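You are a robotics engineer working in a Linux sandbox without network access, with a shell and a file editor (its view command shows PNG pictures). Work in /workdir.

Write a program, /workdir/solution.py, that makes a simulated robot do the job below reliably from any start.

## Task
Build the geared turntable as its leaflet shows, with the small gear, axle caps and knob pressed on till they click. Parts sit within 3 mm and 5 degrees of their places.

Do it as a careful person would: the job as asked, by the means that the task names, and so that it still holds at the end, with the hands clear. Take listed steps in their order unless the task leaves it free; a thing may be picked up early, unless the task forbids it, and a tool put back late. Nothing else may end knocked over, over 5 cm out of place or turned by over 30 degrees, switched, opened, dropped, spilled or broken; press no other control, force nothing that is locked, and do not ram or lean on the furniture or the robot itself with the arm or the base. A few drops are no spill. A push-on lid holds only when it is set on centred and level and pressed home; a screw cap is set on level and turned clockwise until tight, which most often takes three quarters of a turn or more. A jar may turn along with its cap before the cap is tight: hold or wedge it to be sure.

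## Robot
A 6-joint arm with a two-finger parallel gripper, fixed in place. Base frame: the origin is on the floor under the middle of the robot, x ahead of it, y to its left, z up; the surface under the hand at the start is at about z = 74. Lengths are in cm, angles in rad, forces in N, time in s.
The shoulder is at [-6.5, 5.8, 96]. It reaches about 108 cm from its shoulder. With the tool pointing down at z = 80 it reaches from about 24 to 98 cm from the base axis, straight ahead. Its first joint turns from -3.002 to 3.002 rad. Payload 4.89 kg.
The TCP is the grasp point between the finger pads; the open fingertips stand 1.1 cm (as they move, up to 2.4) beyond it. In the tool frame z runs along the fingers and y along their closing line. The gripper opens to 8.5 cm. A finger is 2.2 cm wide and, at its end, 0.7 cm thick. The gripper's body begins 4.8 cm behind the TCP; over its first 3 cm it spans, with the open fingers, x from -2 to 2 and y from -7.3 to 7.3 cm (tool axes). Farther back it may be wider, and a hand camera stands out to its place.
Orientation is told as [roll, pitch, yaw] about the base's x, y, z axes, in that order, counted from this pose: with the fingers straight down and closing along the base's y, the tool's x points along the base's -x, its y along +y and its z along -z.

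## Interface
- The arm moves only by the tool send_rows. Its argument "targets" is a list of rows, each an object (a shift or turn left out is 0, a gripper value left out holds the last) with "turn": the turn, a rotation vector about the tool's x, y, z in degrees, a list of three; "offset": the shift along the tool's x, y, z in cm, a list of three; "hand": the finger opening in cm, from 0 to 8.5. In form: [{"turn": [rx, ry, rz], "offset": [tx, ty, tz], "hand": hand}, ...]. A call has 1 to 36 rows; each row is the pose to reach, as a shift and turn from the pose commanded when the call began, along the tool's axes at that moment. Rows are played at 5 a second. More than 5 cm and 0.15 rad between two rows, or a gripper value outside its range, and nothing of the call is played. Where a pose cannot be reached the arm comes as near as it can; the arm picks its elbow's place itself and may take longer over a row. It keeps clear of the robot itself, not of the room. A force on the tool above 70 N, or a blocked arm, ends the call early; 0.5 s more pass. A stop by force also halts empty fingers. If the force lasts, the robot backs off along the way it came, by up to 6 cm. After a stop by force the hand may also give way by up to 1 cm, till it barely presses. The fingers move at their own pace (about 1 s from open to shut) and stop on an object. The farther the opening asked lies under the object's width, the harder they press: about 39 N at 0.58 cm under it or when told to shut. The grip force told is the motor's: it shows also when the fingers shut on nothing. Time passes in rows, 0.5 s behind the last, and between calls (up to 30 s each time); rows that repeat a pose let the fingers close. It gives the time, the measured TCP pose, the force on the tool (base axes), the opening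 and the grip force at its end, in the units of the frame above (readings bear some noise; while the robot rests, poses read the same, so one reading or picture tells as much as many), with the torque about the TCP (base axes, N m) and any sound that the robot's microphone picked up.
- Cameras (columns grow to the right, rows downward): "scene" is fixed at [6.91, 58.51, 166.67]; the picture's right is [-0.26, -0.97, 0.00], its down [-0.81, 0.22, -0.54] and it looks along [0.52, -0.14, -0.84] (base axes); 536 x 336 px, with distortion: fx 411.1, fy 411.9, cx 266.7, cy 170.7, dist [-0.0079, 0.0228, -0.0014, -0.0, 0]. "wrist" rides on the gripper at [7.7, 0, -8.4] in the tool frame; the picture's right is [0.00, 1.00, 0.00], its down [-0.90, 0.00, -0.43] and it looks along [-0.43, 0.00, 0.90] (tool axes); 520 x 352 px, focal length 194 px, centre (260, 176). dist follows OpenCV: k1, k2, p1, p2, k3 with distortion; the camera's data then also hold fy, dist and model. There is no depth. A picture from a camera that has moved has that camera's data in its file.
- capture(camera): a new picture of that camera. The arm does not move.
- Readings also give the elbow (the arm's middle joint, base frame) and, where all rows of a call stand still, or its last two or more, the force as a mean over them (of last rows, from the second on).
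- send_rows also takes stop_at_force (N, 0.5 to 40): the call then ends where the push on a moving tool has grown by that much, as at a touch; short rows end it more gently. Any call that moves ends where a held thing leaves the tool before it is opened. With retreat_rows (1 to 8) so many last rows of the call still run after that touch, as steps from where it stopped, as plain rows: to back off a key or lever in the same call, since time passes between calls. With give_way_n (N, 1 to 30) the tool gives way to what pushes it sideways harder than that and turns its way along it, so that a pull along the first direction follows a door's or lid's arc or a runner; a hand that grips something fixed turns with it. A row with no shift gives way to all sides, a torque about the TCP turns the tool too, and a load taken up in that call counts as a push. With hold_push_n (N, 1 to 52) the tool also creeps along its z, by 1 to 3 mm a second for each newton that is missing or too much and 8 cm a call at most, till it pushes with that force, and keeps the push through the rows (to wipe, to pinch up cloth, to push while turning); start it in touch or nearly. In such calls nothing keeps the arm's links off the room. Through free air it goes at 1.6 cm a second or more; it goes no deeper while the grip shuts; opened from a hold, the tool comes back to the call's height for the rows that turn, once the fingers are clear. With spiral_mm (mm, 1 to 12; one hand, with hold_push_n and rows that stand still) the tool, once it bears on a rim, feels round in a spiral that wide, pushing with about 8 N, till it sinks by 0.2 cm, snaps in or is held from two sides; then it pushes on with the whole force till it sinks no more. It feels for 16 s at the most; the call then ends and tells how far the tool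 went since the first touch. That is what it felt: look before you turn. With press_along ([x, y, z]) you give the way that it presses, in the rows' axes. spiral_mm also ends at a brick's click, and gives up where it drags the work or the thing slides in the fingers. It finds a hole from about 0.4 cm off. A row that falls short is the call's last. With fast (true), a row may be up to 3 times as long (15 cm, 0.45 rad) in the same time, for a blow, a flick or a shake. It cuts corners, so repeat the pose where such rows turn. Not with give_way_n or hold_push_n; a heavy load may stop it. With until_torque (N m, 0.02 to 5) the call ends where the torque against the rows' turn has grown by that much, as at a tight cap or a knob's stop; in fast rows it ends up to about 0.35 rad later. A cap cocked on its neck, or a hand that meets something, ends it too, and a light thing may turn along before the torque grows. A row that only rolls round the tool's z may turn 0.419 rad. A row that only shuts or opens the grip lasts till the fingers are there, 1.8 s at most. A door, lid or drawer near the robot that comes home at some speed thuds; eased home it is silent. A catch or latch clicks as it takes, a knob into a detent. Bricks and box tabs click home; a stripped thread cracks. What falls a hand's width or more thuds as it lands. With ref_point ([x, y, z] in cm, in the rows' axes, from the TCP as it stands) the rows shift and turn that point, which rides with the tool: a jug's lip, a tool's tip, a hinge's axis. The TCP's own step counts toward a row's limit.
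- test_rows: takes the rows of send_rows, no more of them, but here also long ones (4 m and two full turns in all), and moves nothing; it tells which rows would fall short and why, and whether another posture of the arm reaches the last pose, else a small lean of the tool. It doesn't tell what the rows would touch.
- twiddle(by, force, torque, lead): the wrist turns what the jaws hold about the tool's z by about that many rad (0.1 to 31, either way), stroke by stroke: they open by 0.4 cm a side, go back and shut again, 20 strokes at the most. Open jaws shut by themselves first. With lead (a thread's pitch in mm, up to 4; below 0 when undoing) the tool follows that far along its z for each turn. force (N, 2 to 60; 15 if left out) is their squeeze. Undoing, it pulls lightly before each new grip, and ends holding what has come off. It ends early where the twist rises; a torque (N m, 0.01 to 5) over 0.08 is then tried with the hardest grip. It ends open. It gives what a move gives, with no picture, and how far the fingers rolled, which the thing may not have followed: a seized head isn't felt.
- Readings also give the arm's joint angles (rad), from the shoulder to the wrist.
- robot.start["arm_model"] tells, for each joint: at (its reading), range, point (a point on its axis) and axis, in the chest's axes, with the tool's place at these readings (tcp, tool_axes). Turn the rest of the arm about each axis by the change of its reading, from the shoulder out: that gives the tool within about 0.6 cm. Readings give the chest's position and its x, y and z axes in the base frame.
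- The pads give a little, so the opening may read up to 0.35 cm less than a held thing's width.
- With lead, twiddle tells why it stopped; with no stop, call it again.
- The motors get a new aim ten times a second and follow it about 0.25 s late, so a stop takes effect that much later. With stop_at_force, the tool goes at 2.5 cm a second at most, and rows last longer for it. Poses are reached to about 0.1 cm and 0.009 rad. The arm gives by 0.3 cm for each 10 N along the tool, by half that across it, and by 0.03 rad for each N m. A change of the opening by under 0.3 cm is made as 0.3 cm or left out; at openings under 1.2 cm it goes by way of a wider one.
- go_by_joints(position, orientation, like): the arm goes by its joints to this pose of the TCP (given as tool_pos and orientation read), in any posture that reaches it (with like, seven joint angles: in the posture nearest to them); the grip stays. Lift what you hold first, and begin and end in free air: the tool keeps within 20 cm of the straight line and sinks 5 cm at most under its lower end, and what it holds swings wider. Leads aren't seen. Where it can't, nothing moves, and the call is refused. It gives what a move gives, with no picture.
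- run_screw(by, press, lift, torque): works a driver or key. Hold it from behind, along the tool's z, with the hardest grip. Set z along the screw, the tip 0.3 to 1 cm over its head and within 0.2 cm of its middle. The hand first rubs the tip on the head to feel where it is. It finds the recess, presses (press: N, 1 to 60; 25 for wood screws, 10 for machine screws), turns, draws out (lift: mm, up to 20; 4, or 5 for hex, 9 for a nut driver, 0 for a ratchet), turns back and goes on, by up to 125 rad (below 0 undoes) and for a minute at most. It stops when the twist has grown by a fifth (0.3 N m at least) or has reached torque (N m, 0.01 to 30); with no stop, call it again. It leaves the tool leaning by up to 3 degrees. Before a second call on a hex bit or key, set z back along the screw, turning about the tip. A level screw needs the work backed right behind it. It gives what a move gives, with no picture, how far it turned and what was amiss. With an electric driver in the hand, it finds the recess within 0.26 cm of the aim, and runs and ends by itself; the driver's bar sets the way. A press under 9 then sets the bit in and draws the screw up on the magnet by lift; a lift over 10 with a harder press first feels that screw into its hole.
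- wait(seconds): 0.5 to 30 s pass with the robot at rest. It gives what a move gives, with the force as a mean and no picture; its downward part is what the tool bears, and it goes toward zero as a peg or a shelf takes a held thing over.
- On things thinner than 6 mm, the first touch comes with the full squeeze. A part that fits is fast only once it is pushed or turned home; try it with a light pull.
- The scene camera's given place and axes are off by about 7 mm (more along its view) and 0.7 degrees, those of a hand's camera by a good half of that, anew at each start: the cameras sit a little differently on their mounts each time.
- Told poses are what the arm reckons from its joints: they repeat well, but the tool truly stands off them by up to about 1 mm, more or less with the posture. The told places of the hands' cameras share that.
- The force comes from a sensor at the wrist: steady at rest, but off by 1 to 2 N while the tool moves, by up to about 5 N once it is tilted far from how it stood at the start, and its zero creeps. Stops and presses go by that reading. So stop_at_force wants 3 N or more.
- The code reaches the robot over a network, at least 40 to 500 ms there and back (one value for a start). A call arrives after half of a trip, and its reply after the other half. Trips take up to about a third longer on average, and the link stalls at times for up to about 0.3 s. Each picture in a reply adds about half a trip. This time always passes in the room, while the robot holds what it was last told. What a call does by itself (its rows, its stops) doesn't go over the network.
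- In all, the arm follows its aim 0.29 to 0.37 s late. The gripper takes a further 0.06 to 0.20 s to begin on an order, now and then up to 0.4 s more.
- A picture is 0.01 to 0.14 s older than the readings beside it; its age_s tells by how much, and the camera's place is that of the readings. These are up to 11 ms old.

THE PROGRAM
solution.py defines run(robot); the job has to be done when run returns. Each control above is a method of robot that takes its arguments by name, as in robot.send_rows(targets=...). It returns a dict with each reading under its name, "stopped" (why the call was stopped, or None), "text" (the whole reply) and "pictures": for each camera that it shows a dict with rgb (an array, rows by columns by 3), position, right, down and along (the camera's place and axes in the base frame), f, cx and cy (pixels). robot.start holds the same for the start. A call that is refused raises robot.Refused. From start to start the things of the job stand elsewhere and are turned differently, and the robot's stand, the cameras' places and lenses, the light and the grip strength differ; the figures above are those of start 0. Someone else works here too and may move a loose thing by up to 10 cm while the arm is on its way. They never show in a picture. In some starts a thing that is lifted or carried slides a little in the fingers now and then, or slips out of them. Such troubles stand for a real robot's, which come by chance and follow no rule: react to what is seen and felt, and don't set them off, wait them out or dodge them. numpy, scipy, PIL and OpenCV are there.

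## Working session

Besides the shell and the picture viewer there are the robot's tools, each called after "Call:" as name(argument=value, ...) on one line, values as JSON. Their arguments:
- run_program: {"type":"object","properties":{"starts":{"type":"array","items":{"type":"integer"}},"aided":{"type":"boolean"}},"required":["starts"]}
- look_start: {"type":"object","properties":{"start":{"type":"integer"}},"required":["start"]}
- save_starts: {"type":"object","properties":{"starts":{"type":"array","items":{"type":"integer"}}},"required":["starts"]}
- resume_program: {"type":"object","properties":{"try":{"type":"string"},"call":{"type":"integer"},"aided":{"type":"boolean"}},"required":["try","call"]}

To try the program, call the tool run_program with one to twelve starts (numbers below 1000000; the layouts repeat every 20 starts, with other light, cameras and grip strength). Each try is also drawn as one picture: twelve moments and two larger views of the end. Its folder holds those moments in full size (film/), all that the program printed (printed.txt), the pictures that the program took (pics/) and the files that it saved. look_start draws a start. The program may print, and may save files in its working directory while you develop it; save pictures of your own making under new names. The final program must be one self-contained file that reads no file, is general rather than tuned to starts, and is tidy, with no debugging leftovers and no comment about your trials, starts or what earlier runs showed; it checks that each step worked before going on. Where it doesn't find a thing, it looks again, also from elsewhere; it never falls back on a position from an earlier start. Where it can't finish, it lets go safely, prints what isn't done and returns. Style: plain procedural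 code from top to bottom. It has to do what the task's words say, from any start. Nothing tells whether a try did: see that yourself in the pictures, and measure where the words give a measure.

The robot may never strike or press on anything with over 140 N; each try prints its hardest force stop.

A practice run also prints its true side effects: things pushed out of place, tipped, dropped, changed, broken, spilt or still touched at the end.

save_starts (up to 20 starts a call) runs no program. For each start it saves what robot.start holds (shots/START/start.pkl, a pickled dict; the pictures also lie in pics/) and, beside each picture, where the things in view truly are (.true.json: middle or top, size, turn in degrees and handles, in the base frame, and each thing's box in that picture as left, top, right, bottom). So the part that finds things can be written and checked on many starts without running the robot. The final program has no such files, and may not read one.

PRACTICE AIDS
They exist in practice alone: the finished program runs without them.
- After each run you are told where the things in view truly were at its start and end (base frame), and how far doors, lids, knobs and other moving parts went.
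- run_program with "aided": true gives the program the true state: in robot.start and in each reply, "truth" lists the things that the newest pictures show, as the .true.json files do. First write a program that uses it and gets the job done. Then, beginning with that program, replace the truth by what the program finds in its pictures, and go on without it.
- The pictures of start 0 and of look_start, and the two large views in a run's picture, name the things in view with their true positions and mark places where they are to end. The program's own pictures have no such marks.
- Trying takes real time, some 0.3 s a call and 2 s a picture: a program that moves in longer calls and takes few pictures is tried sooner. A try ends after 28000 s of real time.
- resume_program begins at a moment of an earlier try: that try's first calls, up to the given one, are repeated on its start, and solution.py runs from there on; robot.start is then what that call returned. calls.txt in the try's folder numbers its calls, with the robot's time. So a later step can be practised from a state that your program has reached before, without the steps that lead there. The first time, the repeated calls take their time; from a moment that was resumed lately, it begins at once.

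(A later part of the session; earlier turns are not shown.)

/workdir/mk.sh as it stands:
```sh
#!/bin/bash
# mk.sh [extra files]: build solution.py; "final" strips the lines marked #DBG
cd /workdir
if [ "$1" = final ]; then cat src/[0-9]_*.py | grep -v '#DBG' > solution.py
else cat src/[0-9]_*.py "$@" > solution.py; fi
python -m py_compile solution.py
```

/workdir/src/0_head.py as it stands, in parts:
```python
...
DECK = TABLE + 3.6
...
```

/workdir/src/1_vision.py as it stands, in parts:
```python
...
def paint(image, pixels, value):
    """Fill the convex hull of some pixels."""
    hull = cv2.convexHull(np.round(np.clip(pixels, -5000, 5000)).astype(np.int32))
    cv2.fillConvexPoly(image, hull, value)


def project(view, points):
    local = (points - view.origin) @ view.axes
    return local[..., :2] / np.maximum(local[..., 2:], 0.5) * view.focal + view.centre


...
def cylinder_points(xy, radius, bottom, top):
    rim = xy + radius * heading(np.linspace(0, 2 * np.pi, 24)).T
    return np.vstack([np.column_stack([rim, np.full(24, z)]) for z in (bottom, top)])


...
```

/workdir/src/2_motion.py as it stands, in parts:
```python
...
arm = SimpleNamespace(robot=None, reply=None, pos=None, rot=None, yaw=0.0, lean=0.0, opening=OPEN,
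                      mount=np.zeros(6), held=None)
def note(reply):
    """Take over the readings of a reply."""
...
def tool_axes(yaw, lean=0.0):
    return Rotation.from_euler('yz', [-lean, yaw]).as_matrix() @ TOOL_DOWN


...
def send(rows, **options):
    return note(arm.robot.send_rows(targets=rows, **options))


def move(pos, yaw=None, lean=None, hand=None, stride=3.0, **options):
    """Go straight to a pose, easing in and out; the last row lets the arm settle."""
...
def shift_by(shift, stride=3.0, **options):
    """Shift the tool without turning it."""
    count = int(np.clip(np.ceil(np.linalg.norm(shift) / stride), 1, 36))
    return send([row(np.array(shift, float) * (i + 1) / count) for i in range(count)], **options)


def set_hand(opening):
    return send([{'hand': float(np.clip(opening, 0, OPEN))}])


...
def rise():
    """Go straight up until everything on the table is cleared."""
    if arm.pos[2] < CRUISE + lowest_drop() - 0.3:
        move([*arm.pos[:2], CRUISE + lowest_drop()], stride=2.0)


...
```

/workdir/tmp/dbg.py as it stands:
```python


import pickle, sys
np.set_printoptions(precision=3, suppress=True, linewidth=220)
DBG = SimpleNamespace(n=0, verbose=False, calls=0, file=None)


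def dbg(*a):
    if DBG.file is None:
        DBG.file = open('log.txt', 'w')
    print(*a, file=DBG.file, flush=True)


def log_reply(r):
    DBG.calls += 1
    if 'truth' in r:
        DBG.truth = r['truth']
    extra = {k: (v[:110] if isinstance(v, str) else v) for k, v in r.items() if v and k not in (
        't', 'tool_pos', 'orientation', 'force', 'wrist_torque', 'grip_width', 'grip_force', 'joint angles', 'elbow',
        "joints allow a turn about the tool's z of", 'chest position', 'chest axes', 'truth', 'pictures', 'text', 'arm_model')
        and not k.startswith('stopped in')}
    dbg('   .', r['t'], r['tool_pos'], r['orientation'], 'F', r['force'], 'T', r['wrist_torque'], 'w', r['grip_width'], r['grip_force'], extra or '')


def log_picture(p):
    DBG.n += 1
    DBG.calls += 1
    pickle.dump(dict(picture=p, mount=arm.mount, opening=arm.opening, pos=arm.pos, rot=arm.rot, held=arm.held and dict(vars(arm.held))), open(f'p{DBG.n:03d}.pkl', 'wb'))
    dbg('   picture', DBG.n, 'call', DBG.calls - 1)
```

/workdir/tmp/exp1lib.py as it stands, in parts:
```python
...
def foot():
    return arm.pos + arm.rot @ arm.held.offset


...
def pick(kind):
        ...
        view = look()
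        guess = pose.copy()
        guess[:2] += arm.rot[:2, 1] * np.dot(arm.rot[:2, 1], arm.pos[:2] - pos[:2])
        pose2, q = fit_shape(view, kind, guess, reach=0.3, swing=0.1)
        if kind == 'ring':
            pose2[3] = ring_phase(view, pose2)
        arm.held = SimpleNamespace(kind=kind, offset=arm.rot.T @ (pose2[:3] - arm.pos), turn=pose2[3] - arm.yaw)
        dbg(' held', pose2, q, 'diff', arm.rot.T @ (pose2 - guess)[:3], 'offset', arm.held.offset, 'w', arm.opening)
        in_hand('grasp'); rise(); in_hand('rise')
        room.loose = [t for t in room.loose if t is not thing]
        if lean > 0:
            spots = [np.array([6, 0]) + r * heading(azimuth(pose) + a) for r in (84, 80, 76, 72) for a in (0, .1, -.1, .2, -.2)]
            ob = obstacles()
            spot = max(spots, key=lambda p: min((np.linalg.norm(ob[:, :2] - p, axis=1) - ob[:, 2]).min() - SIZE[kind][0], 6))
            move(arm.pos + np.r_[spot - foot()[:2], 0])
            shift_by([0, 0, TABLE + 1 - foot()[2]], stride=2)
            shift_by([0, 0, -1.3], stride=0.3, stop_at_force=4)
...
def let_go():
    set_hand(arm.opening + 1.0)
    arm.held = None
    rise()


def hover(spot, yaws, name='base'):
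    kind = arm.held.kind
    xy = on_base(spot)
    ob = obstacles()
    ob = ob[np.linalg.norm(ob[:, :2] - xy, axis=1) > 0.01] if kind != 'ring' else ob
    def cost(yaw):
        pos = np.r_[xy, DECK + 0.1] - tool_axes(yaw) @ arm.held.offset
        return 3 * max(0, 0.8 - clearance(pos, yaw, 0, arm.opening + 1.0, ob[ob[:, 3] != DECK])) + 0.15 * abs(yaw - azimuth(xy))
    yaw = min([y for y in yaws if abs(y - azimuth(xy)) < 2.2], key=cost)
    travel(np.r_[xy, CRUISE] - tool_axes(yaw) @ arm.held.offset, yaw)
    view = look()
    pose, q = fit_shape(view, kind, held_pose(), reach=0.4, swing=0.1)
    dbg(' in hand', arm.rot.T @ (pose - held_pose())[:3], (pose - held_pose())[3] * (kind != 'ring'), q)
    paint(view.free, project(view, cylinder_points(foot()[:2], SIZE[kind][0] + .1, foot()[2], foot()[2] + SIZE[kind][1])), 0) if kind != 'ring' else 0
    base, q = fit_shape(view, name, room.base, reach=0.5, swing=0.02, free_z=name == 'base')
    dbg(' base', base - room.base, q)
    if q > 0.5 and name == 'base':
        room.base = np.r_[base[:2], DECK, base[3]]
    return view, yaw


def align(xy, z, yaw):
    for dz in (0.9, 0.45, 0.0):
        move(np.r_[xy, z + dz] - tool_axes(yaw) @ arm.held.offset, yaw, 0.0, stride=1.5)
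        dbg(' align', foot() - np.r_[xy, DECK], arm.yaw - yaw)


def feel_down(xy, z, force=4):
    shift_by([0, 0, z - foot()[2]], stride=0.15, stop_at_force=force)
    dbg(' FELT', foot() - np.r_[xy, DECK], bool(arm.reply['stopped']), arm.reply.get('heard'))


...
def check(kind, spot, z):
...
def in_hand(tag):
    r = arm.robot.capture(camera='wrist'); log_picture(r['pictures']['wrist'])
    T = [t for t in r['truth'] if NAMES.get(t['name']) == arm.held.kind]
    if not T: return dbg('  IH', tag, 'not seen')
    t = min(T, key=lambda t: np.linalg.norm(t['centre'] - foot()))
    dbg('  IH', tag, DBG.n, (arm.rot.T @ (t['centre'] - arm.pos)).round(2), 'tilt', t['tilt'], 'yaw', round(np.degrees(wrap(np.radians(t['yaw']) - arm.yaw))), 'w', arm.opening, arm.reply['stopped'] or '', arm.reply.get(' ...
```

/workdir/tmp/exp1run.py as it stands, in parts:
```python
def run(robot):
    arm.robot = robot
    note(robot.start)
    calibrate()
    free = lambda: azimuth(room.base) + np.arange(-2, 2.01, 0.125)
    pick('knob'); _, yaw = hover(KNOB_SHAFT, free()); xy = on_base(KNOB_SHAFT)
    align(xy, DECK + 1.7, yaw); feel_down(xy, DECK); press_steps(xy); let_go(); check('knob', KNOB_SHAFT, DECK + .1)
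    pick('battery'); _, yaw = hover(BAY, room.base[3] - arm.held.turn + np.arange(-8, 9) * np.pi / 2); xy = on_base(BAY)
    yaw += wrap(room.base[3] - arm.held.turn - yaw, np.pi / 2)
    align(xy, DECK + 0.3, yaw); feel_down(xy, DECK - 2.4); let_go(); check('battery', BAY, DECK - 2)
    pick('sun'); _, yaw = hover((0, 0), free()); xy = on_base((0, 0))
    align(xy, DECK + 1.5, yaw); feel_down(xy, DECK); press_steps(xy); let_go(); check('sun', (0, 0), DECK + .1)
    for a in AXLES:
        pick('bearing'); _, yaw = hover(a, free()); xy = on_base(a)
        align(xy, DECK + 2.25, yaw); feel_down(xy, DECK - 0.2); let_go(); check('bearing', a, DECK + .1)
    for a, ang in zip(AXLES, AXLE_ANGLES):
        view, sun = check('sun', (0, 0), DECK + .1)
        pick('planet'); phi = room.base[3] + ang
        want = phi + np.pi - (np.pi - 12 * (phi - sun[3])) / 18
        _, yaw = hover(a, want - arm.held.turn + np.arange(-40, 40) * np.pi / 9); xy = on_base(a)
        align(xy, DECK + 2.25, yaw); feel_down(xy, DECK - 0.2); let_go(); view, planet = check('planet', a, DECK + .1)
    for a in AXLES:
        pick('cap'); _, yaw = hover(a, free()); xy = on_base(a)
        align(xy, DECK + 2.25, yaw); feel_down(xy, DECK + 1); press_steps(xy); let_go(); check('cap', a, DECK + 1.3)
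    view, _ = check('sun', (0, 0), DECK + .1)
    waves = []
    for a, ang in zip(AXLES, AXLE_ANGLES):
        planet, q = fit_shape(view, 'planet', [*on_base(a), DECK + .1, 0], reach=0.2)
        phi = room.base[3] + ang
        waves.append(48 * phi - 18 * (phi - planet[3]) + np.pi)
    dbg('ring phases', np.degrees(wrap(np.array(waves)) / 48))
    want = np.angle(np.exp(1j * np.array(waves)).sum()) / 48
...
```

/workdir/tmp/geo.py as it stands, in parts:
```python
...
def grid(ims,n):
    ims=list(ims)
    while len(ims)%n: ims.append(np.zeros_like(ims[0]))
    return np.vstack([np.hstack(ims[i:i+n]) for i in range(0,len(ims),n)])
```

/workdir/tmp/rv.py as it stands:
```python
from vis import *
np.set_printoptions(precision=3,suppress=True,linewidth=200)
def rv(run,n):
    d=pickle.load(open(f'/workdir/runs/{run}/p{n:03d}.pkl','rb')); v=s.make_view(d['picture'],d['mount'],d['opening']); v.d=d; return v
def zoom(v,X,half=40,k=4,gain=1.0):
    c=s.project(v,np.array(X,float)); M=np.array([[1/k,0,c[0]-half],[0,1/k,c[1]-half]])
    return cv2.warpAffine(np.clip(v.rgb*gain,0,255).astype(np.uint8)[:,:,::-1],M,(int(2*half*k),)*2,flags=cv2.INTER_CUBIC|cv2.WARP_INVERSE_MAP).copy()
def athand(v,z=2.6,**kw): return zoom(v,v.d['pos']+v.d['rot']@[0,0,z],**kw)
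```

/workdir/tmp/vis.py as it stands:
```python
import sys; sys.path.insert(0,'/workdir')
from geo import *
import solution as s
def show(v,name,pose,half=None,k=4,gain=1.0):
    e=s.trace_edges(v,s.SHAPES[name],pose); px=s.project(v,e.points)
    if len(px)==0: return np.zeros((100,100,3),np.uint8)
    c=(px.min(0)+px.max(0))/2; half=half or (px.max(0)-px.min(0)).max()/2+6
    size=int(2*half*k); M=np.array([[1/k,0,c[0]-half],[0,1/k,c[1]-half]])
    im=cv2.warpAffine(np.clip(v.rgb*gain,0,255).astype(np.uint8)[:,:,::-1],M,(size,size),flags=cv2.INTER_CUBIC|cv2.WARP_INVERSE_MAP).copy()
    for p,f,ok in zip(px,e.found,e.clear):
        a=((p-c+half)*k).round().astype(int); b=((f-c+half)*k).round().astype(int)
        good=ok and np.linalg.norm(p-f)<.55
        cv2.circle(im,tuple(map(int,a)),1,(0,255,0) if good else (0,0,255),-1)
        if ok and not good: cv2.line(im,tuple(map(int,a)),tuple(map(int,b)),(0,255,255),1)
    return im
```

View /workdir/tmp/a.png

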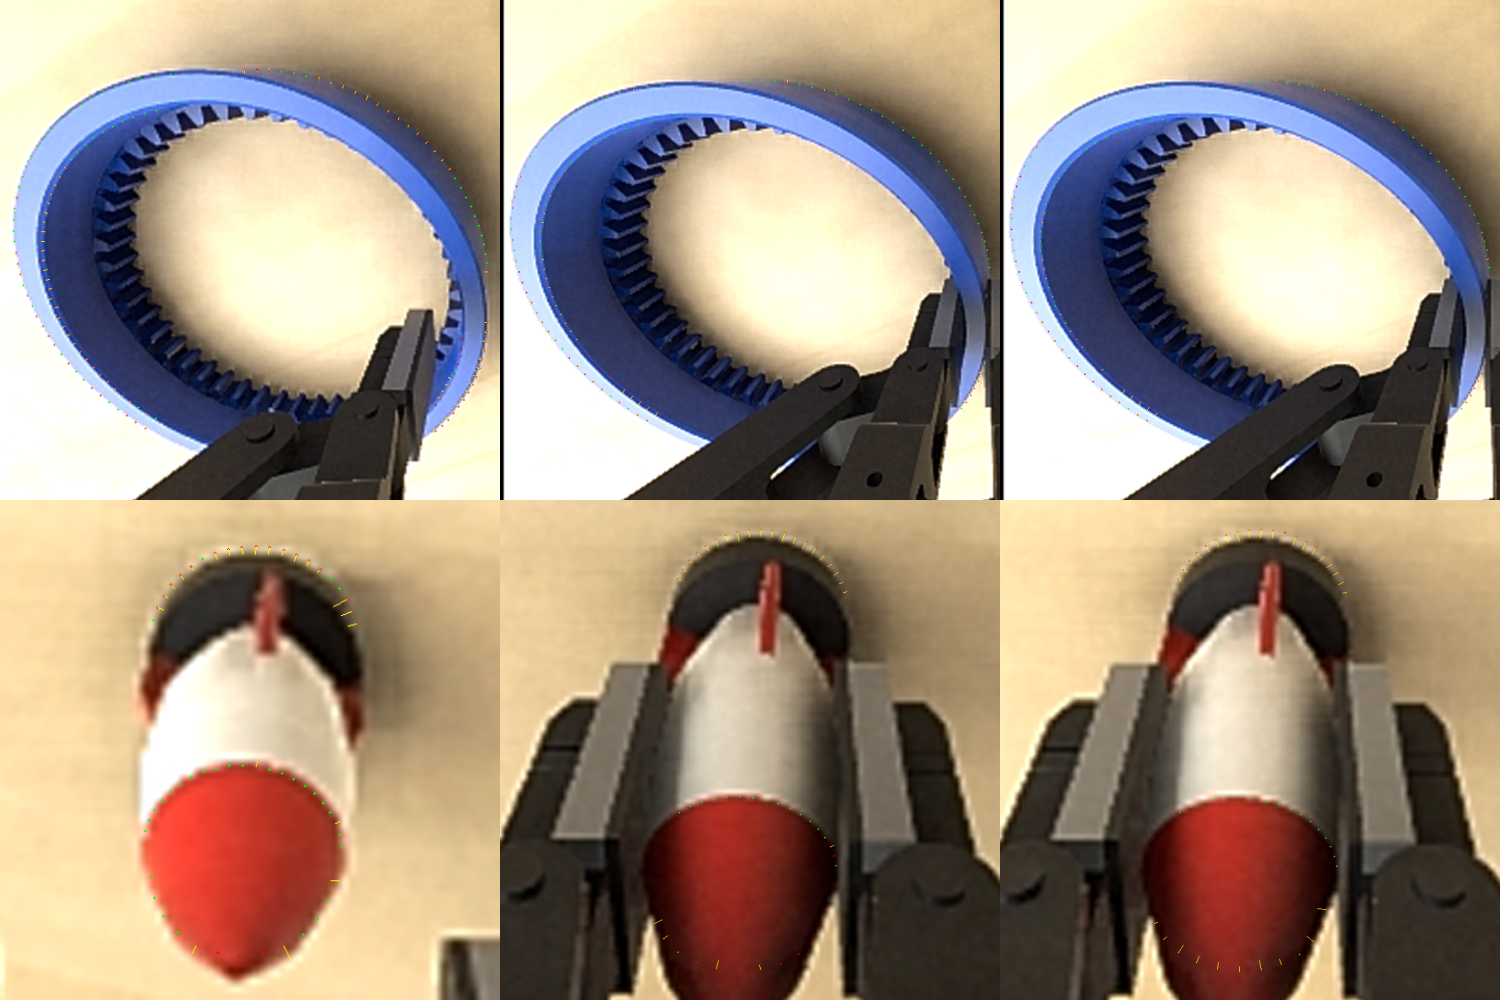

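```bash
cd /workdir; python - <<'E'
s=open('tmp/exp1lib.py').read()
s=s.replace("in_hand('grasp'); rise(); in_hand('rise')","rise()")
s=s.replace("""    paint(view.free, project(view, cylinder_points(foot()[:2]""","""    if kind not in ('ring', 'rocket'):
        arm.held.offset = arm.rot.T @ (pose[:3] - arm.pos)
    paint(view.free, project(view, cylinder_points(foot()[:2]""")
s=s.replace("""    for dz in (0.9, 0.45, 0.0):
        move(np.r_[xy, z + dz] - tool_axes(yaw) @ arm.held.offset, yaw, 0.0, stride=1.5)
""","""    for dz in (0.0,):
        move(np.r_[xy, z + dz] - tool_axes(yaw) @ arm.held.offset, yaw, 0.0, stride=1.5)
""")
s+='''
def seat(xy, z, force=8, spiral=3):
    feel_down(xy, z - 0.25)
    if foot()[2] > z + 0.2:
        r = send([{}] * 3, hold_push_n=force, spiral_mm=spiral)
        dbg(' SPIRAL', foot() - np.r_[xy, DECK], r['stopped'], r.get('heard'), [l for l in r['text'].split('\\n') if 'spiral' in l or 'touch' in l])

'''
open('tmp/exp1lib.py','w').write(s)
s=open('tmp/exp1run.py').read()
s=s.replace("feel_down(xy, DECK); press_steps","seat(xy, DECK); press_steps").replace("feel_down(xy, DECK - 2.4)","seat(xy, DECK - 1.7)").replace("feel_down(xy, DECK - 0.2); let_go(); check('bearing'","seat(xy, DECK + .1); let_go(); check('bearing'")
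s=s.replace("feel_down(xy, DECK - 0.2); let_go(); view, planet","seat(xy, DECK + .1); let_go(); view, planet").replace("feel_down(xy, DECK + 1); press","seat(xy, DECK + 1); press")
open('tmp/exp1run.py','w').write(s)
E
./mk.sh tmp/dbg.py tmp/exp1lib.py tmp/exp1run.py && echo built
```

```text
built
```

Call:
run_program(starts=[6], aided=true)

```text
start 6: the program ran to its end; ended at 734 s after 362 calls; force stops 0; side effects: none; picture: runs/011_start6/film.png
truly, at the start (base frame, cm): turntable base middle [62.9, 17.0, 76.8], turned 143.0 degrees; battery middle [85.9, 16.4, 76.0], turned -158.0 degrees; axle bearing middle [32.3, 30.4, 74.3], turned 140.0 degrees; planet gear middle [54.6, 40.4, 74.5], turned 104.0 degrees; axle bearing middle [72.7, 42.8, 74.3], turned -51.0 degrees; planet gear middle [48.8, 31.9, 74.5], turned -130.0 degrees; axle bearing middle [44.7, 51.5, 74.3], turned -98.0 degrees; planet gear middle [49.5, 61.3, 74.5], turned -99.0 degrees; ring gear middle [83.8, -5.8, 75.5], turned 100.0 degrees; platter middle [81.4, 30.8, 75.3], turned -155.0 degrees; model rocket middle [52.4, 51.1, 78.2], turned 178.0 degrees; axle cap middle [34.1, 24.2, 74.5], turned 91.0 degrees; axle cap middle [29.5, 51.0, 74.5], turned 46.0 degrees; axle cap middle [41.5, 58.3, 74.5], turned -133.0 degrees; small gear middle [67.6, 51.5, 75.0], turned 171.0 degrees; speed knob middle [65.9, 35.4, 74.9], turned 55.0 degrees
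truly, at the end (base frame, cm): turntable base middle [62.9, 17.0, 76.8], turned 143.0 degrees; battery middle [54.3, 19.3, 78.0], turned -127.0 degrees; ring gear middle [65.7, 15.0, 79.1], turned 116.0 degrees; platter middle [65.7, 15.0, 81.7], turned 147.0 degrees; model rocket middle [65.9, 14.9, 85.7], turned 140.0 degrees; speed knob middle [59.0, 25.7, 78.7], turned 52.0 degrees
```

```bash
cd /workdir; grep "PICK\|in hand\|FELT\|SPIRAL\|PUSH.*\(snap\|pop\)\|TRUE\|phases" runs/011_start6/log.txt | cut -c1-250 | sed 's/\(\.[0-9][0-9][0-9]\)[0-9]*/\1/g'
```

```text
PICK knob [65.9 35.4] 0.533 0 3.981
 in hand [-0.019  0.001  0.   ] 0.0 0.962
 FELT [0.005 0.069 1.18 ] True None
 SPIRAL [0.    0.033 0.25 ] stopped in row 3: it sank and bears again, or is held from two sides; the commanded pose is now the measured one None ['the tool went since the first touch: [-0.03, -0.07, 0.03]']
 PUSH 16 [0.003 0.057 0.11 ] snap
 TRUE [([59.0, 25.7, 78.7], 52.0, 0, [77.7, 79.6])]
PICK battery [85.9 16.4] 0.0 0 3.451
 in hand [ 0.018 -0.026 -0.   ] 0.019 0.666
 FELT [ 0.066 -0.014 -1.59 ] True None
 TRUE [([54.2, 19.3, 78.0], -127.0, 0, [76.0, 80.0])]
PICK sun [67.6 51.5] 0.785 0 3.971
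PICK sun [67.6 51.5] 0.785 0 3.971
 in hand [ 0.639  0.003 -0.003] -0.011 0.213
 FELT [0.    0.025 1.428] True None
 SPIRAL [-0.476  0.362  0.586] stopped in row 3: it sank and bears again, or is held from two sides; the commanded pose is now the measured one None ['the tool went since the first touch: [-0.48, 0.36, -0.81]']
 PUSH 16 [-0.503  0.393  0.024] snap
 TRUE [([65.7, 14.9, 78.7], 99.0, 0, [77.7, 79.8])]
PICK bearing [72.7 42.8] 0.570 0 2.548
 in hand [ 0.018 -0.015 -0.   ] 0.0 0.962
 FELT [-0.032  0.008  1.9  ] True None
 SPIRAL [0.004 0.067 1.81 ] stopped in row 3: it sank and bears again, or is held from two sides; the commanded pose is now the measured one None ['the tool went since the first touch: [0.07, 0.04, -0.08]']
 TRUE [([62.7, 17.2, 79.8], -106.0, 0, [79.4, 80.1])]
PICK bearing [32.3 30.4] 0.857 0 2.376
 in hand [-0.017  0.018 -0.   ] 0.0 0.7
 FELT [-0.023  0.032  1.89 ] True None
 SPIRAL [0.015 0.063 1.79 ] stopped in row 3: it sank and bears again, or is held from two sides; the commanded pose is now the measured one None ['the tool went since the first touch: [0.08, 0.03, -0.11]']
 TRUE [([65.3, 11.2, 79.7], 163.0, 0, [79.4, 80.1])]
PICK bearing [44.7 51.5] 0.801 0 1.842
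 in hand [-0.01  0.02  0.  ] 0.0 1.0
 FELT [-0.014  0.023  1.88 ] True None
 SPIRAL [-0.013  0.026  1.801] stopped in row 3: it sank and bears again, or is held from two sides; the commanded pose is now the measured one None ['the tool went since the first touch: [-0.01, 0.0, -0.08]']
 TRUE [([69.1, 16.4, 79.8], -129.0, 1, [79.4, 80.1])]
 TRUE [([65.7, 14.9, 78.7], 99.0, 0, [77.7, 79.8])]
PICK planet [48.8 31.9] 0.698 0 2.057
 in hand [0.002 0.009 0.   ] 0.003 0.773
 FELT [0.022 0.004 1.81 ] True None
 SPIRAL [0.049 0.067 1.81 ] stopped in row 3: it sank and bears again, or is held from two sides; the commanded pose is now the measured one None ['the tool went since the first touch: [0.05, 0.08, -0.02]']
 TRUE [([62.7, 17.2, 80.0], 173.0, 1, [79.4, 80.5])]
 TRUE [([65.7, 14.9, 78.7], 99.0, 0, [77.7, 79.8])]
PICK planet [54.6 40.4] 0.698 0 2.441
 in hand [-0.021  0.012 -0.   ] 0.006 0.734
 FELT [-0.006  0.057  1.79 ] True None
 SPIRAL [0.066 0.113 1.76 ] stopped in row 3: it sank and bears again, or is held from two sides; the commanded pose is now the measured one None ['the tool went since the first touch: [0.11, 0.07, -0.03]']
 TRUE [([65.3, 11.3, 79.9], 133.0, 1, [79.3, 80.5])]
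 TRUE [([65.7, 14.9, 78.7], 99.0, 0, [77.7, 79.8])]
PICK planet [49.5 61.3] 1.047 0 3.891
 in hand [-0.021  0.022  0.   ] 0.002 0.692
 FELT [-0.057  0.054  2.09 ] True None
 SPIRAL [-0.058  0.052  2.03 ] stopped in row 3: it sank and bears again, or is held from two sides; the commanded pose is now the measured one None ['the tool went since the first touch: [-0.05, -0.03, -0.07]']
 TRUE [([69.0, 16.5, 79.9], -106.0, 15, [78.7, 81.1])]
PICK cap [34.1 24.2] 0.710 0 8.868
 in hand [-0.314  0.188 -0.001] 0.0 0.0
 FELT [ 0.019 -0.083  2.812] True None
 SPIRAL [-0.194  0.119  2.782] None None ['the tool went since the first touch: [-0.22, 0.22, -0.05]']
 TRUE [([62.1, 17.3, 80.1], 30.0, 5, [79.5, 80.7])]
PICK cap [41.5 58.3] 1.023 0 4.274
 in hand [-0.38  -0.146  0.   ] 0.0 0.0
 FELT [0.007 0.011 2.812] True None
 SPIRAL [0.213 0.211 2.729] None None ['the tool went since the first touch: [0.18, 0.23, -0.07]']
 PUSH 46 [0.285 0.315 1.063] snap
 TRUE [([65.3, 11.2, 79.4], -124.0, 0, [78.9, 79.9])]
PICK cap [29.5 51. ] 1.139 0 13.990
 in hand [-0.139  0.125  0.   ] 0.0 0.0
 FELT [0.122 0.076 2.841] True None
 SPIRAL [-0.103  0.262  2.75 ] None None ['the tool went since the first touch: [-0.19, 0.22, -0.09]']
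 PUSH 43 [0.21  0.112 1.111] snap
 TRUE [([69.2, 16.4, 79.4], -8.0, 0, [78.9, 79.9])]
 TRUE [([65.7, 14.9, 78.7], 99.0, 0, [77.7, 79.8])]
ring phases [-2.357 -2.782 -2.305]
PICK ring [83.8 -5.8] -0.074 0 7.280
 in hand [-0.019  0.011  0.   ] 0.0 0.586
 FELT [-0.068  0.074  1.267] True None
 TRUE [([65.7, 15.0, 79.1], 116.0, 0, [77.6, 80.6])]
PICK platter [81.4 30.8] 0.387 0 6.855
 in hand [-0.002 -0.006  0.   ] 0.0 0.888
 FELT [-0.024 -0.005  2.9  ] True None
 TRUE [([65.7, 14.9, 81.7], 147.0, 3, [80.0, 83.4])]
PICK rocket [52.4 51.1] 0.833 0 14.715
 in hand [ 0.368  0.009 -0.001] 0.0 0.521
 FELT [-0.025  0.069  3.979] True None
```

```bash
cd /workdir
grep -n "picture\|PICK\|FELT\|far\|near\|held" runs/011_start6/log.txt | sed -n '/PICK sun/,/FELT/p;/PICK cap .41/,/FELT/p;/PICK rocket/,/FELT/p' | cut -c1-150| sed 's/\(\.[0-9][0-9][0-9]\)[0-9]*/\1/g'; sed -n '/PICK cap .41/,/TRUE/p' runs/011_start6/log.txt | grep PUSH;  sed -n '/PICK ring/,/TRUE/p' runs/011_start6/log.txt | tail -12 | cut -c1-160
```

```text
75:PICK sun [67.6 51.5] 0.785 0 3.971
77:   picture 16 call 55
78: far [67.579 51.464 74.    -0.167] 0.343
79:PICK sun [67.6 51.5] 0.785 0 3.971
81:   picture 17 call 58
82: far [67.573 51.414 74.    -0.156] 0.401
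84:   picture 18 call 60
85: near [67.572 51.45  74.    -0.168] 0.421 (array([67.392, 51.345, 74.277, -0.167]), 0.462)
89:   picture 19 call 64
90: held [67.64  51.472 74.    -0.175] 0.352 diff [-0.067 -0.007 -0.   ] offset [-0.005 -0.002  2.52 ] w 3.33
93:   picture 20 call 67
99: FELT [0.    0.025 1.428] True None
357:PICK cap [41.5 58.3] 1.023 0 4.274
359:   picture 60 call 244
360: far [41.501 58.311 74.     0.   ] 0.611
362:   picture 61 call 246
363: near [41.491 58.316 74.     0.   ] 0.861 (array([41.736, 58.7  , 73.352,  0.   ]), 0.916)
367:   picture 62 call 250
368: held [41.517 58.357 74.     0.   ] 0.454 diff [-0.049  0.01   0.   ] offset [-0.03   0.015  2.6  ] w 1.56
371:   picture 63 call 253
377: FELT [0.007 0.011 2.812] True None
524:PICK rocket [52.4 51.1] 0.833 0 14.715
526:   picture 81 call 350
527: far [52.442 51.063 74.     0.   ] 0.696
529:   picture 82 call 352
530: near [52.456 51.051 74.     0.   ] 0.75 (array([52.593, 51.202, 73.572,  0.   ]), 0.821)
534:   picture 83 call 356
535: held [52.427 50.955 74.     0.   ] 0.224 diff [ 0.091 -0.046  0.   ] offset [ 0.089 -0.017  5.77 ] w 2.45
538:   picture 84 call 359
544: FELT [-0.025  0.069  3.979] True None
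 PUSH 10 [0.238 0.189 2.73 ] None
 PUSH 13 [0.262 0.18  2.729] None
 PUSH 16 [0.264 0.172 2.722] None
 PUSH 19 [0.266 0.161 2.69 ] None
 PUSH 22 [0.306 0.151 2.33 ] None
 PUSH 25 [0.305 0.161 1.93 ] None
 PUSH 28 [0.337 0.196 1.891] None
 PUSH 31 [0.328 0.202 1.752] None
 PUSH 34 [0.307 0.266 1.611] None
 PUSH 37 [0.33  0.306 1.183] None
 PUSH 40 [0.325 0.305 1.173] None
 PUSH 43 [0.325 0.305 1.173] None
 PUSH 46 [0.285 0.315 1.063] snap
 in hand [-0.019  0.011  0.   ] 0.0 0.5865384615384616
 base [-0.01   0.024  0.031 -0.   ] 0.8461538461538461
   . 665.4 [64.2, 21.45, 83.06] [-0.002, 0.0, 0.227] F [-0.4, 0.4, -1.4] T [0.08, 0.09, 0.01] w 0.88 42.8 
 align [0.027 0.049 1.63 ] 0.006687060537463513
   . 667.3 [64.12, 21.47, 82.71] [0.0, 0.0, 0.225] F [0.6, 1.4, -1.3] T [-0.04, 0.16, -0.02] w 0.88 43.1 {'stopped': 'stopped in row 5: the force on the tool ch
 FELT [-0.068  0.074  1.267] True None
   . 668.8 [64.21, 21.39, 82.81] [0.002, 0.003, 0.223] F [0.3, 0.5, -1.1] T [-0.08, 0.06, 0.02] w 1.9 0.2 {'mean force': [0.07, 0.77, -1.27]}
   . 670.5 [64.18, 21.39, 86.15] [0.002, 0.003, 0.223] F [0.3, 0.7, -0.9] T [-0.08, 0.04, 0.04] w 1.9 0.0 
   . 672.5 [70.59, 15.99, 86.27] [-0.009, 0.0, 0.223] F [0.6, 1.0, -1.3] T [-0.13, 0.1, 0.03] w 1.9 0.1 
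   picture 75 call 327
 CHECK ring [0.045 0.013 0.    0.   ] 0.6634615384615384 [ 0.043  0.011 -0.003  0.   ]
 TRUE [([65.7, 15.0, 79.1], 116.0, 0, [77.6, 80.6])]
```

```bash
cd /workdir/tmp; cat > t4.py <<'E'
from rv import *
R='011_start6'
ims=[athand(rv(R,n),z=z,half=h,k=150/h) for n,z,h in ((19,2,50),(20,2,50),(62,2,30),(63,2,30),(83,2,75),(84,2,75))]
ims+=[zoom(rv(R,n),[65.7,14.9,79],half=h,k=150/h,gain=1.3) for n,h in ((36,75),(53,75),(70,75),(75,120))]
cv2.imwrite('a.png',grid(ims,5))
E
python t4.py && echo ok
```

```text
ok
```

View /workdir/tmp/a.png

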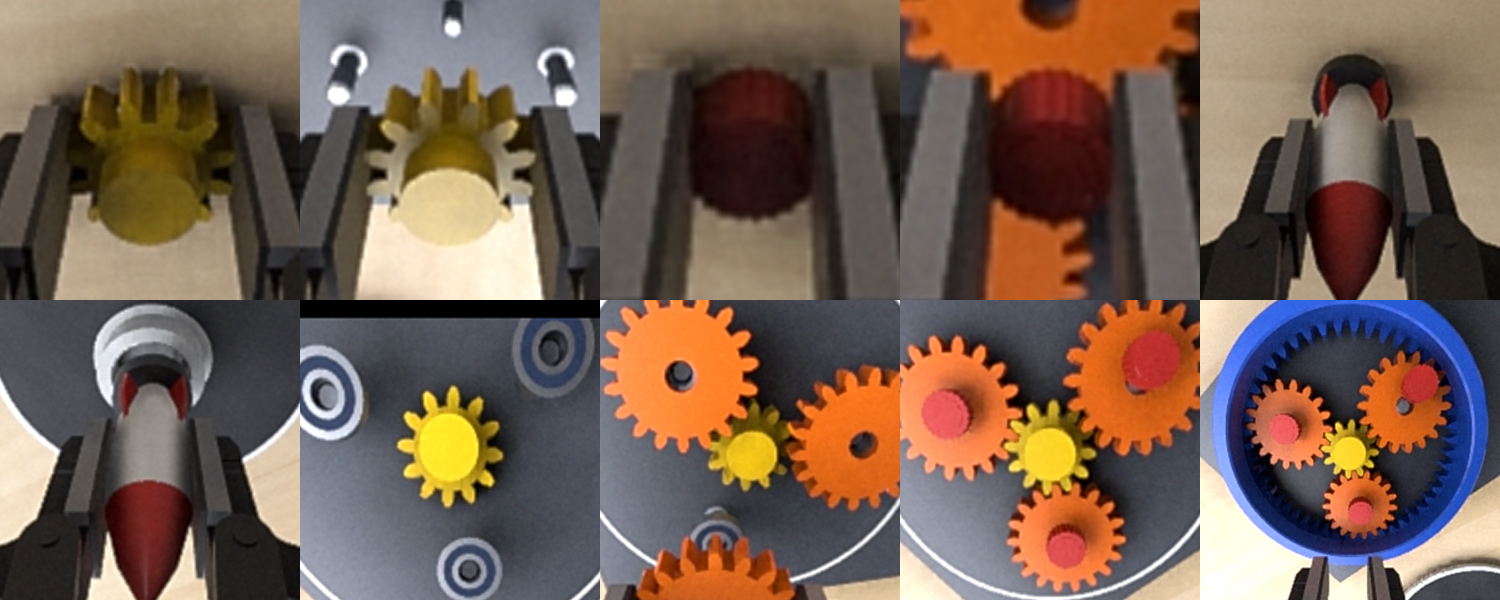

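```bash
cd /workdir; sed -n '/PICK bearing .72/,/TRUE/p' runs/011_start6/log.txt | grep -B4 -A1 SPIRAL | cut -c1-130; sed -n '/PICK bearing .72/,/TRUE/p' runs/011_start6/log.txt | grep picture; sed -n 88,102p runs/011_start6/calls.txt | tr '\n' ';'
cat > tmp/exp4.py <<'E'
def run(robot):
    arm.robot = robot
    note(robot.start)
    for f in range(10, 46, 3):
        r = send([{}] * 6, hold_push_n=f)
        print(f, r['t'], r['tool_pos'], r['force'], r['wrist_torque'], r['grip_width'], r.get('heard'))
        if r['tool_pos'][2] < 80.4: break
    set_hand(3.2); print(arm.reply['tool_pos'], arm.reply['force'], arm.reply.get('heard'))
    shift_by([0, 0, 5])
    print([(t['centre'], t['tilt'], t['foot_top_z']) for t in robot.capture(camera='wrist')['truth'] if 'bearing' in t['name']])
E
./mk.sh tmp/dbg.py tmp/exp4.py
```

```text
 align [-0.062  0.038  2.3  ] -0.001646321528957606
   . 180.4 [62.62, 17.15, 82.04] [0.0, -0.004, -0.382] F [0.3, 0.3, 0.2] T [-0.03, -0.06, 0.02] w 2.21 43.2 {'stopped': 'stopped i
 FELT [-0.032  0.008  1.9  ] True None
   . 186.5 [62.69, 17.22, 81.95] [-0.009, 0.007, -0.375] F [-2.0, -0.5, 0.9] T [-0.05, -0.06, 0.02] w 2.21 42.9 {'stopped': 'stopp
 SPIRAL [0.004 0.067 1.81 ] stopped in row 3: it sank and bears again, or is held from two sides; the commanded pose is now the me
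   . 188.3 [62.69, 17.22, 81.95] [-0.009, 0.005, -0.375] F [-0.6, 0.2, 0.6] T [-0.04, -0.09, 0.02] w 3.23 0.0 {'mean force': [-0.7
   picture 22 call 81
   picture 23 call 83
   picture 24 call 87
   picture 25 call 90
   picture 26 call 97
88 172.1 s send_rows;89 175.7 s send_rows;90 176.2 s capture;91 178.3 s send_rows;92 180.4 s send_rows;93 186.5 s send_rows;94 188.3 s send_rows;95 190.1 s send_rows;96 191.9 s send_rows;97 192.3 s capture;98 193.0 s capture;99 193.6 s capture;100 198.0 s send_rows;101 198.4 s capture;102 200.6 s send_rows;
```

Call:
resume_program(try="011_start6", call=93, aided=true)

```text
start 6: the program ran to its end; ended at 210 s after 11 calls; force stops 0; side effects: none; picture: runs/012_start6/film.png
truly, at the start (base frame, cm): turntable base middle [62.9, 17.0, 76.8], turned 143.0 degrees; battery middle [85.9, 16.4, 76.0], turned -158.0 degrees; axle bearing middle [32.3, 30.4, 74.3], turned 140.0 degrees; planet gear middle [54.6, 40.4, 74.5], turned 104.0 degrees; axle bearing middle [72.7, 42.8, 74.3], turned -51.0 degrees; planet gear middle [48.8, 31.9, 74.5], turned -130.0 degrees; axle bearing middle [44.7, 51.5, 74.3], turned -98.0 degrees; planet gear middle [49.5, 61.3, 74.5], turned -99.0 degrees; ring gear middle [83.8, -5.8, 75.5], turned 100.0 degrees; platter middle [81.4, 30.8, 75.3], turned -155.0 degrees; model rocket middle [52.4, 51.1, 78.2], turned 178.0 degrees; axle cap middle [34.1, 24.2, 74.5], turned 91.0 degrees; axle cap middle [29.5, 51.0, 74.5], turned 46.0 degrees; axle cap middle [41.5, 58.3, 74.5], turned -133.0 degrees; small gear middle [67.6, 51.5, 75.0], turned 171.0 degrees; speed knob middle [65.9, 35.4, 74.9], turned 55.0 degrees
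truly, at the end (base frame, cm): turntable base middle [62.9, 17.0, 76.8], turned 143.0 degrees; battery middle [54.2, 19.3, 78.0], turned -127.0 degrees; axle bearing middle [32.3, 30.4, 74.3], turned 140.0 degrees; planet gear middle [54.6, 40.4, 74.5], turned 104.0 degrees; axle bearing middle [62.7, 17.2, 79.6], turned -97.0 degrees; planet gear middle [48.8, 31.9, 74.5], turned -130.0 degrees; axle bearing middle [44.7, 51.5, 74.3], turned -98.0 degrees; planet gear middle [49.5, 61.3, 74.5], turned -99.0 degrees; ring gear middle [83.8, -5.8, 75.5], turned 100.0 degrees; platter middle [81.4, 30.8, 75.3], turned -155.0 degrees; model rocket middle [52.4, 51.1, 78.2], turned 178.0 degrees; axle cap middle [34.1, 24.2, 74.5], turned 91.0 degrees; axle cap middle [29.5, 51.0, 74.5], turned 46.0 degrees; axle cap middle [41.5, 58.3, 74.5], turned -133.0 degrees; small gear middle [65.7, 14.9, 78.7], turned 99.0 degrees; speed knob middle [59.0, 25.7, 78.7], turned 52.0 degrees
10 188.9 [62.7, 17.19, 81.99] [-3.4, -0.6, 9.7] [-0.03, -0.02, 0.02] 2.21 None
13 191.2 [62.7, 17.19, 81.99] [-4.7, -0.4, 14.6] [-0.07, 0.0, 0.01] 2.21 None
16 193.5 [62.7, 17.19, 81.98] [-5.4, -0.4, 16.8] [-0.07, 0.02, 0.02] 2.21 None
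19 195.8 [62.71, 17.19, 81.97] [-5.8, -0.4, 19.0] [-0.11, 0.04, 0.02] 2.21 None
22 198.1 [62.73, 17.19, 81.88] [-6.5, -0.5, 21.7] [-0.09, 0.07, -0.01] 2.18 None
25 200.4 [62.78, 17.17, 81.55] [-3.7, -1.3, 22.5] [-0.01, 0.0, -0.03] 2.18 None
28 202.8 [62.84, 17.14, 81.03] [-3.4, -1.6, 23.1] [0.03, 0.02, -0.01] 2.11 None
31 205.1 [62.86, 17.13, 80.2] [-1.4, -4.2, 23.4] [-0.03, 0.06, 0.01] 2.07 None
[62.86, 17.13, 80.19] [0.0, 0.0, 0.0] None
[([32.3, 30.4, 74.3], 0, [74.0, 74.7]), ([62.7, 17.2, 79.6], 4, [79.2, 80.1]), ([44.7, 51.5, 74.3], 0, [74.0, 74.7])]
```

```bash
cd /workdir; cat > tmp/exp4.py <<'E'
def run(robot):
    arm.robot = robot
    note(robot.start)
    def truth(): print([(t['centre'], t['tilt'], t['foot_top_z']) for t in robot.capture(camera='wrist')['truth'] if 'bearing' in t['name'] and t['centre'][2] > 76])
    set_hand(3.2); shift_by([0, 0, 1.3]); set_hand(1.2); truth()
    shift_by([0, 0, -1.5], stride=0.2, stop_at_force=4)
    print(arm.pos, arm.opening)
    for f in range(10, 53, 4):
        r = send([{}] * 6, hold_push_n=f, give_way_n=2)
        print(f, r['t'], r['tool_pos'], r['orientation'], r['force'], r['wrist_torque'], r['grip_width'], r.get('heard'), r['stopped'])
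        if r['tool_pos'][2] < 80.95: break
    shift_by([0, 0, 5]); truth()
E
./mk.sh tmp/dbg.py tmp/exp4.py
```

```text
(no output)
```

Call:
resume_program(try="011_start6", call=93, aided=true)

```text
start 6: the program ran to its end; ended at 213 s after 14 calls; force stops 0; side effects: none; picture: runs/013_start6/film.png
truly, at the start (base frame, cm): turntable base middle [62.9, 17.0, 76.8], turned 143.0 degrees; battery middle [85.9, 16.4, 76.0], turned -158.0 degrees; axle bearing middle [32.3, 30.4, 74.3], turned 140.0 degrees; planet gear middle [54.6, 40.4, 74.5], turned 104.0 degrees; axle bearing middle [72.7, 42.8, 74.3], turned -51.0 degrees; planet gear middle [48.8, 31.9, 74.5], turned -130.0 degrees; axle bearing middle [44.7, 51.5, 74.3], turned -98.0 degrees; planet gear middle [49.5, 61.3, 74.5], turned -99.0 degrees; ring gear middle [83.8, -5.8, 75.5], turned 100.0 degrees; platter middle [81.4, 30.8, 75.3], turned -155.0 degrees; model rocket middle [52.4, 51.1, 78.2], turned 178.0 degrees; axle cap middle [34.1, 24.2, 74.5], turned 91.0 degrees; axle cap middle [29.5, 51.0, 74.5], turned 46.0 degrees; axle cap middle [41.5, 58.3, 74.5], turned -133.0 degrees; small gear middle [67.6, 51.5, 75.0], turned 171.0 degrees; speed knob middle [65.9, 35.4, 74.9], turned 55.0 degrees
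truly, at the end (base frame, cm): turntable base middle [62.9, 17.0, 76.8], turned 143.0 degrees; battery middle [54.2, 19.3, 78.0], turned -127.0 degrees; axle bearing middle [32.3, 30.4, 74.3], turned 140.0 degrees; planet gear middle [54.6, 40.4, 74.5], turned 104.0 degrees; axle bearing middle [62.7, 17.2, 78.1], turned -105.0 degrees; planet gear middle [48.8, 31.9, 74.5], turned -130.0 degrees; axle bearing middle [44.7, 51.5, 74.3], turned -98.0 degrees; planet gear middle [49.5, 61.3, 74.5], turned -99.0 degrees; ring gear middle [83.8, -5.8, 75.5], turned 100.0 degrees; platter middle [81.4, 30.8, 75.3], turned -155.0 degrees; model rocket middle [52.4, 51.1, 78.2], turned 178.0 degrees; axle cap middle [34.1, 24.2, 74.5], turned 91.0 degrees; axle cap middle [29.5, 51.0, 74.5], turned 46.0 degrees; axle cap middle [41.5, 58.3, 74.5], turned -133.0 degrees; small gear middle [65.7, 14.9, 78.7], turned 99.0 degrees; speed knob middle [59.0, 25.7, 78.7], turned 52.0 degrees
[([62.7, 17.2, 79.8], 0, [79.4, 80.1])]
[62.69 17.2  82.53] 1.16
10 196.6 [62.68, 17.21, 82.52] [-0.009, 0.002, -0.375] [-0.8, -0.8, 11.1] [0.01, -0.07, 0.01] 1.16 None None
14 198.9 [62.68, 17.21, 82.52] [-0.007, 0.002, -0.375] [-1.6, -0.8, 13.1] [0.01, -0.08, 0.01] 1.16 None None
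18 201.2 [62.68, 17.21, 82.5] [-0.007, 0.002, -0.375] [-3.2, -0.9, 19.5] [0.0, -0.02, 0.02] 1.16 None None
22 203.6 [62.68, 17.21, 82.46] [-0.007, -0.002, -0.375] [-2.0, -1.3, 21.4] [-0.01, -0.1, 0.01] 1.16 None None
26 205.9 [62.67, 17.18, 82.32] [-0.003, -0.002, -0.375] [-2.0, 0.8, 24.4] [0.01, -0.04, 0.0] 1.16 None None
30 208.2 [62.68, 17.17, 81.71] [-0.007, -0.004, -0.375] [-1.7, -0.5, 25.0] [-0.08, 0.0, 0.01] 1.16 None None
34 210.6 [62.66, 17.19, 80.83] [-0.005, -0.003, -0.375] [-2.4, -0.8, 29.5] [-0.01, 0.06, 0.02] 1.19 None None
[([62.7, 17.2, 78.1], 0, [77.7, 78.4])]
```

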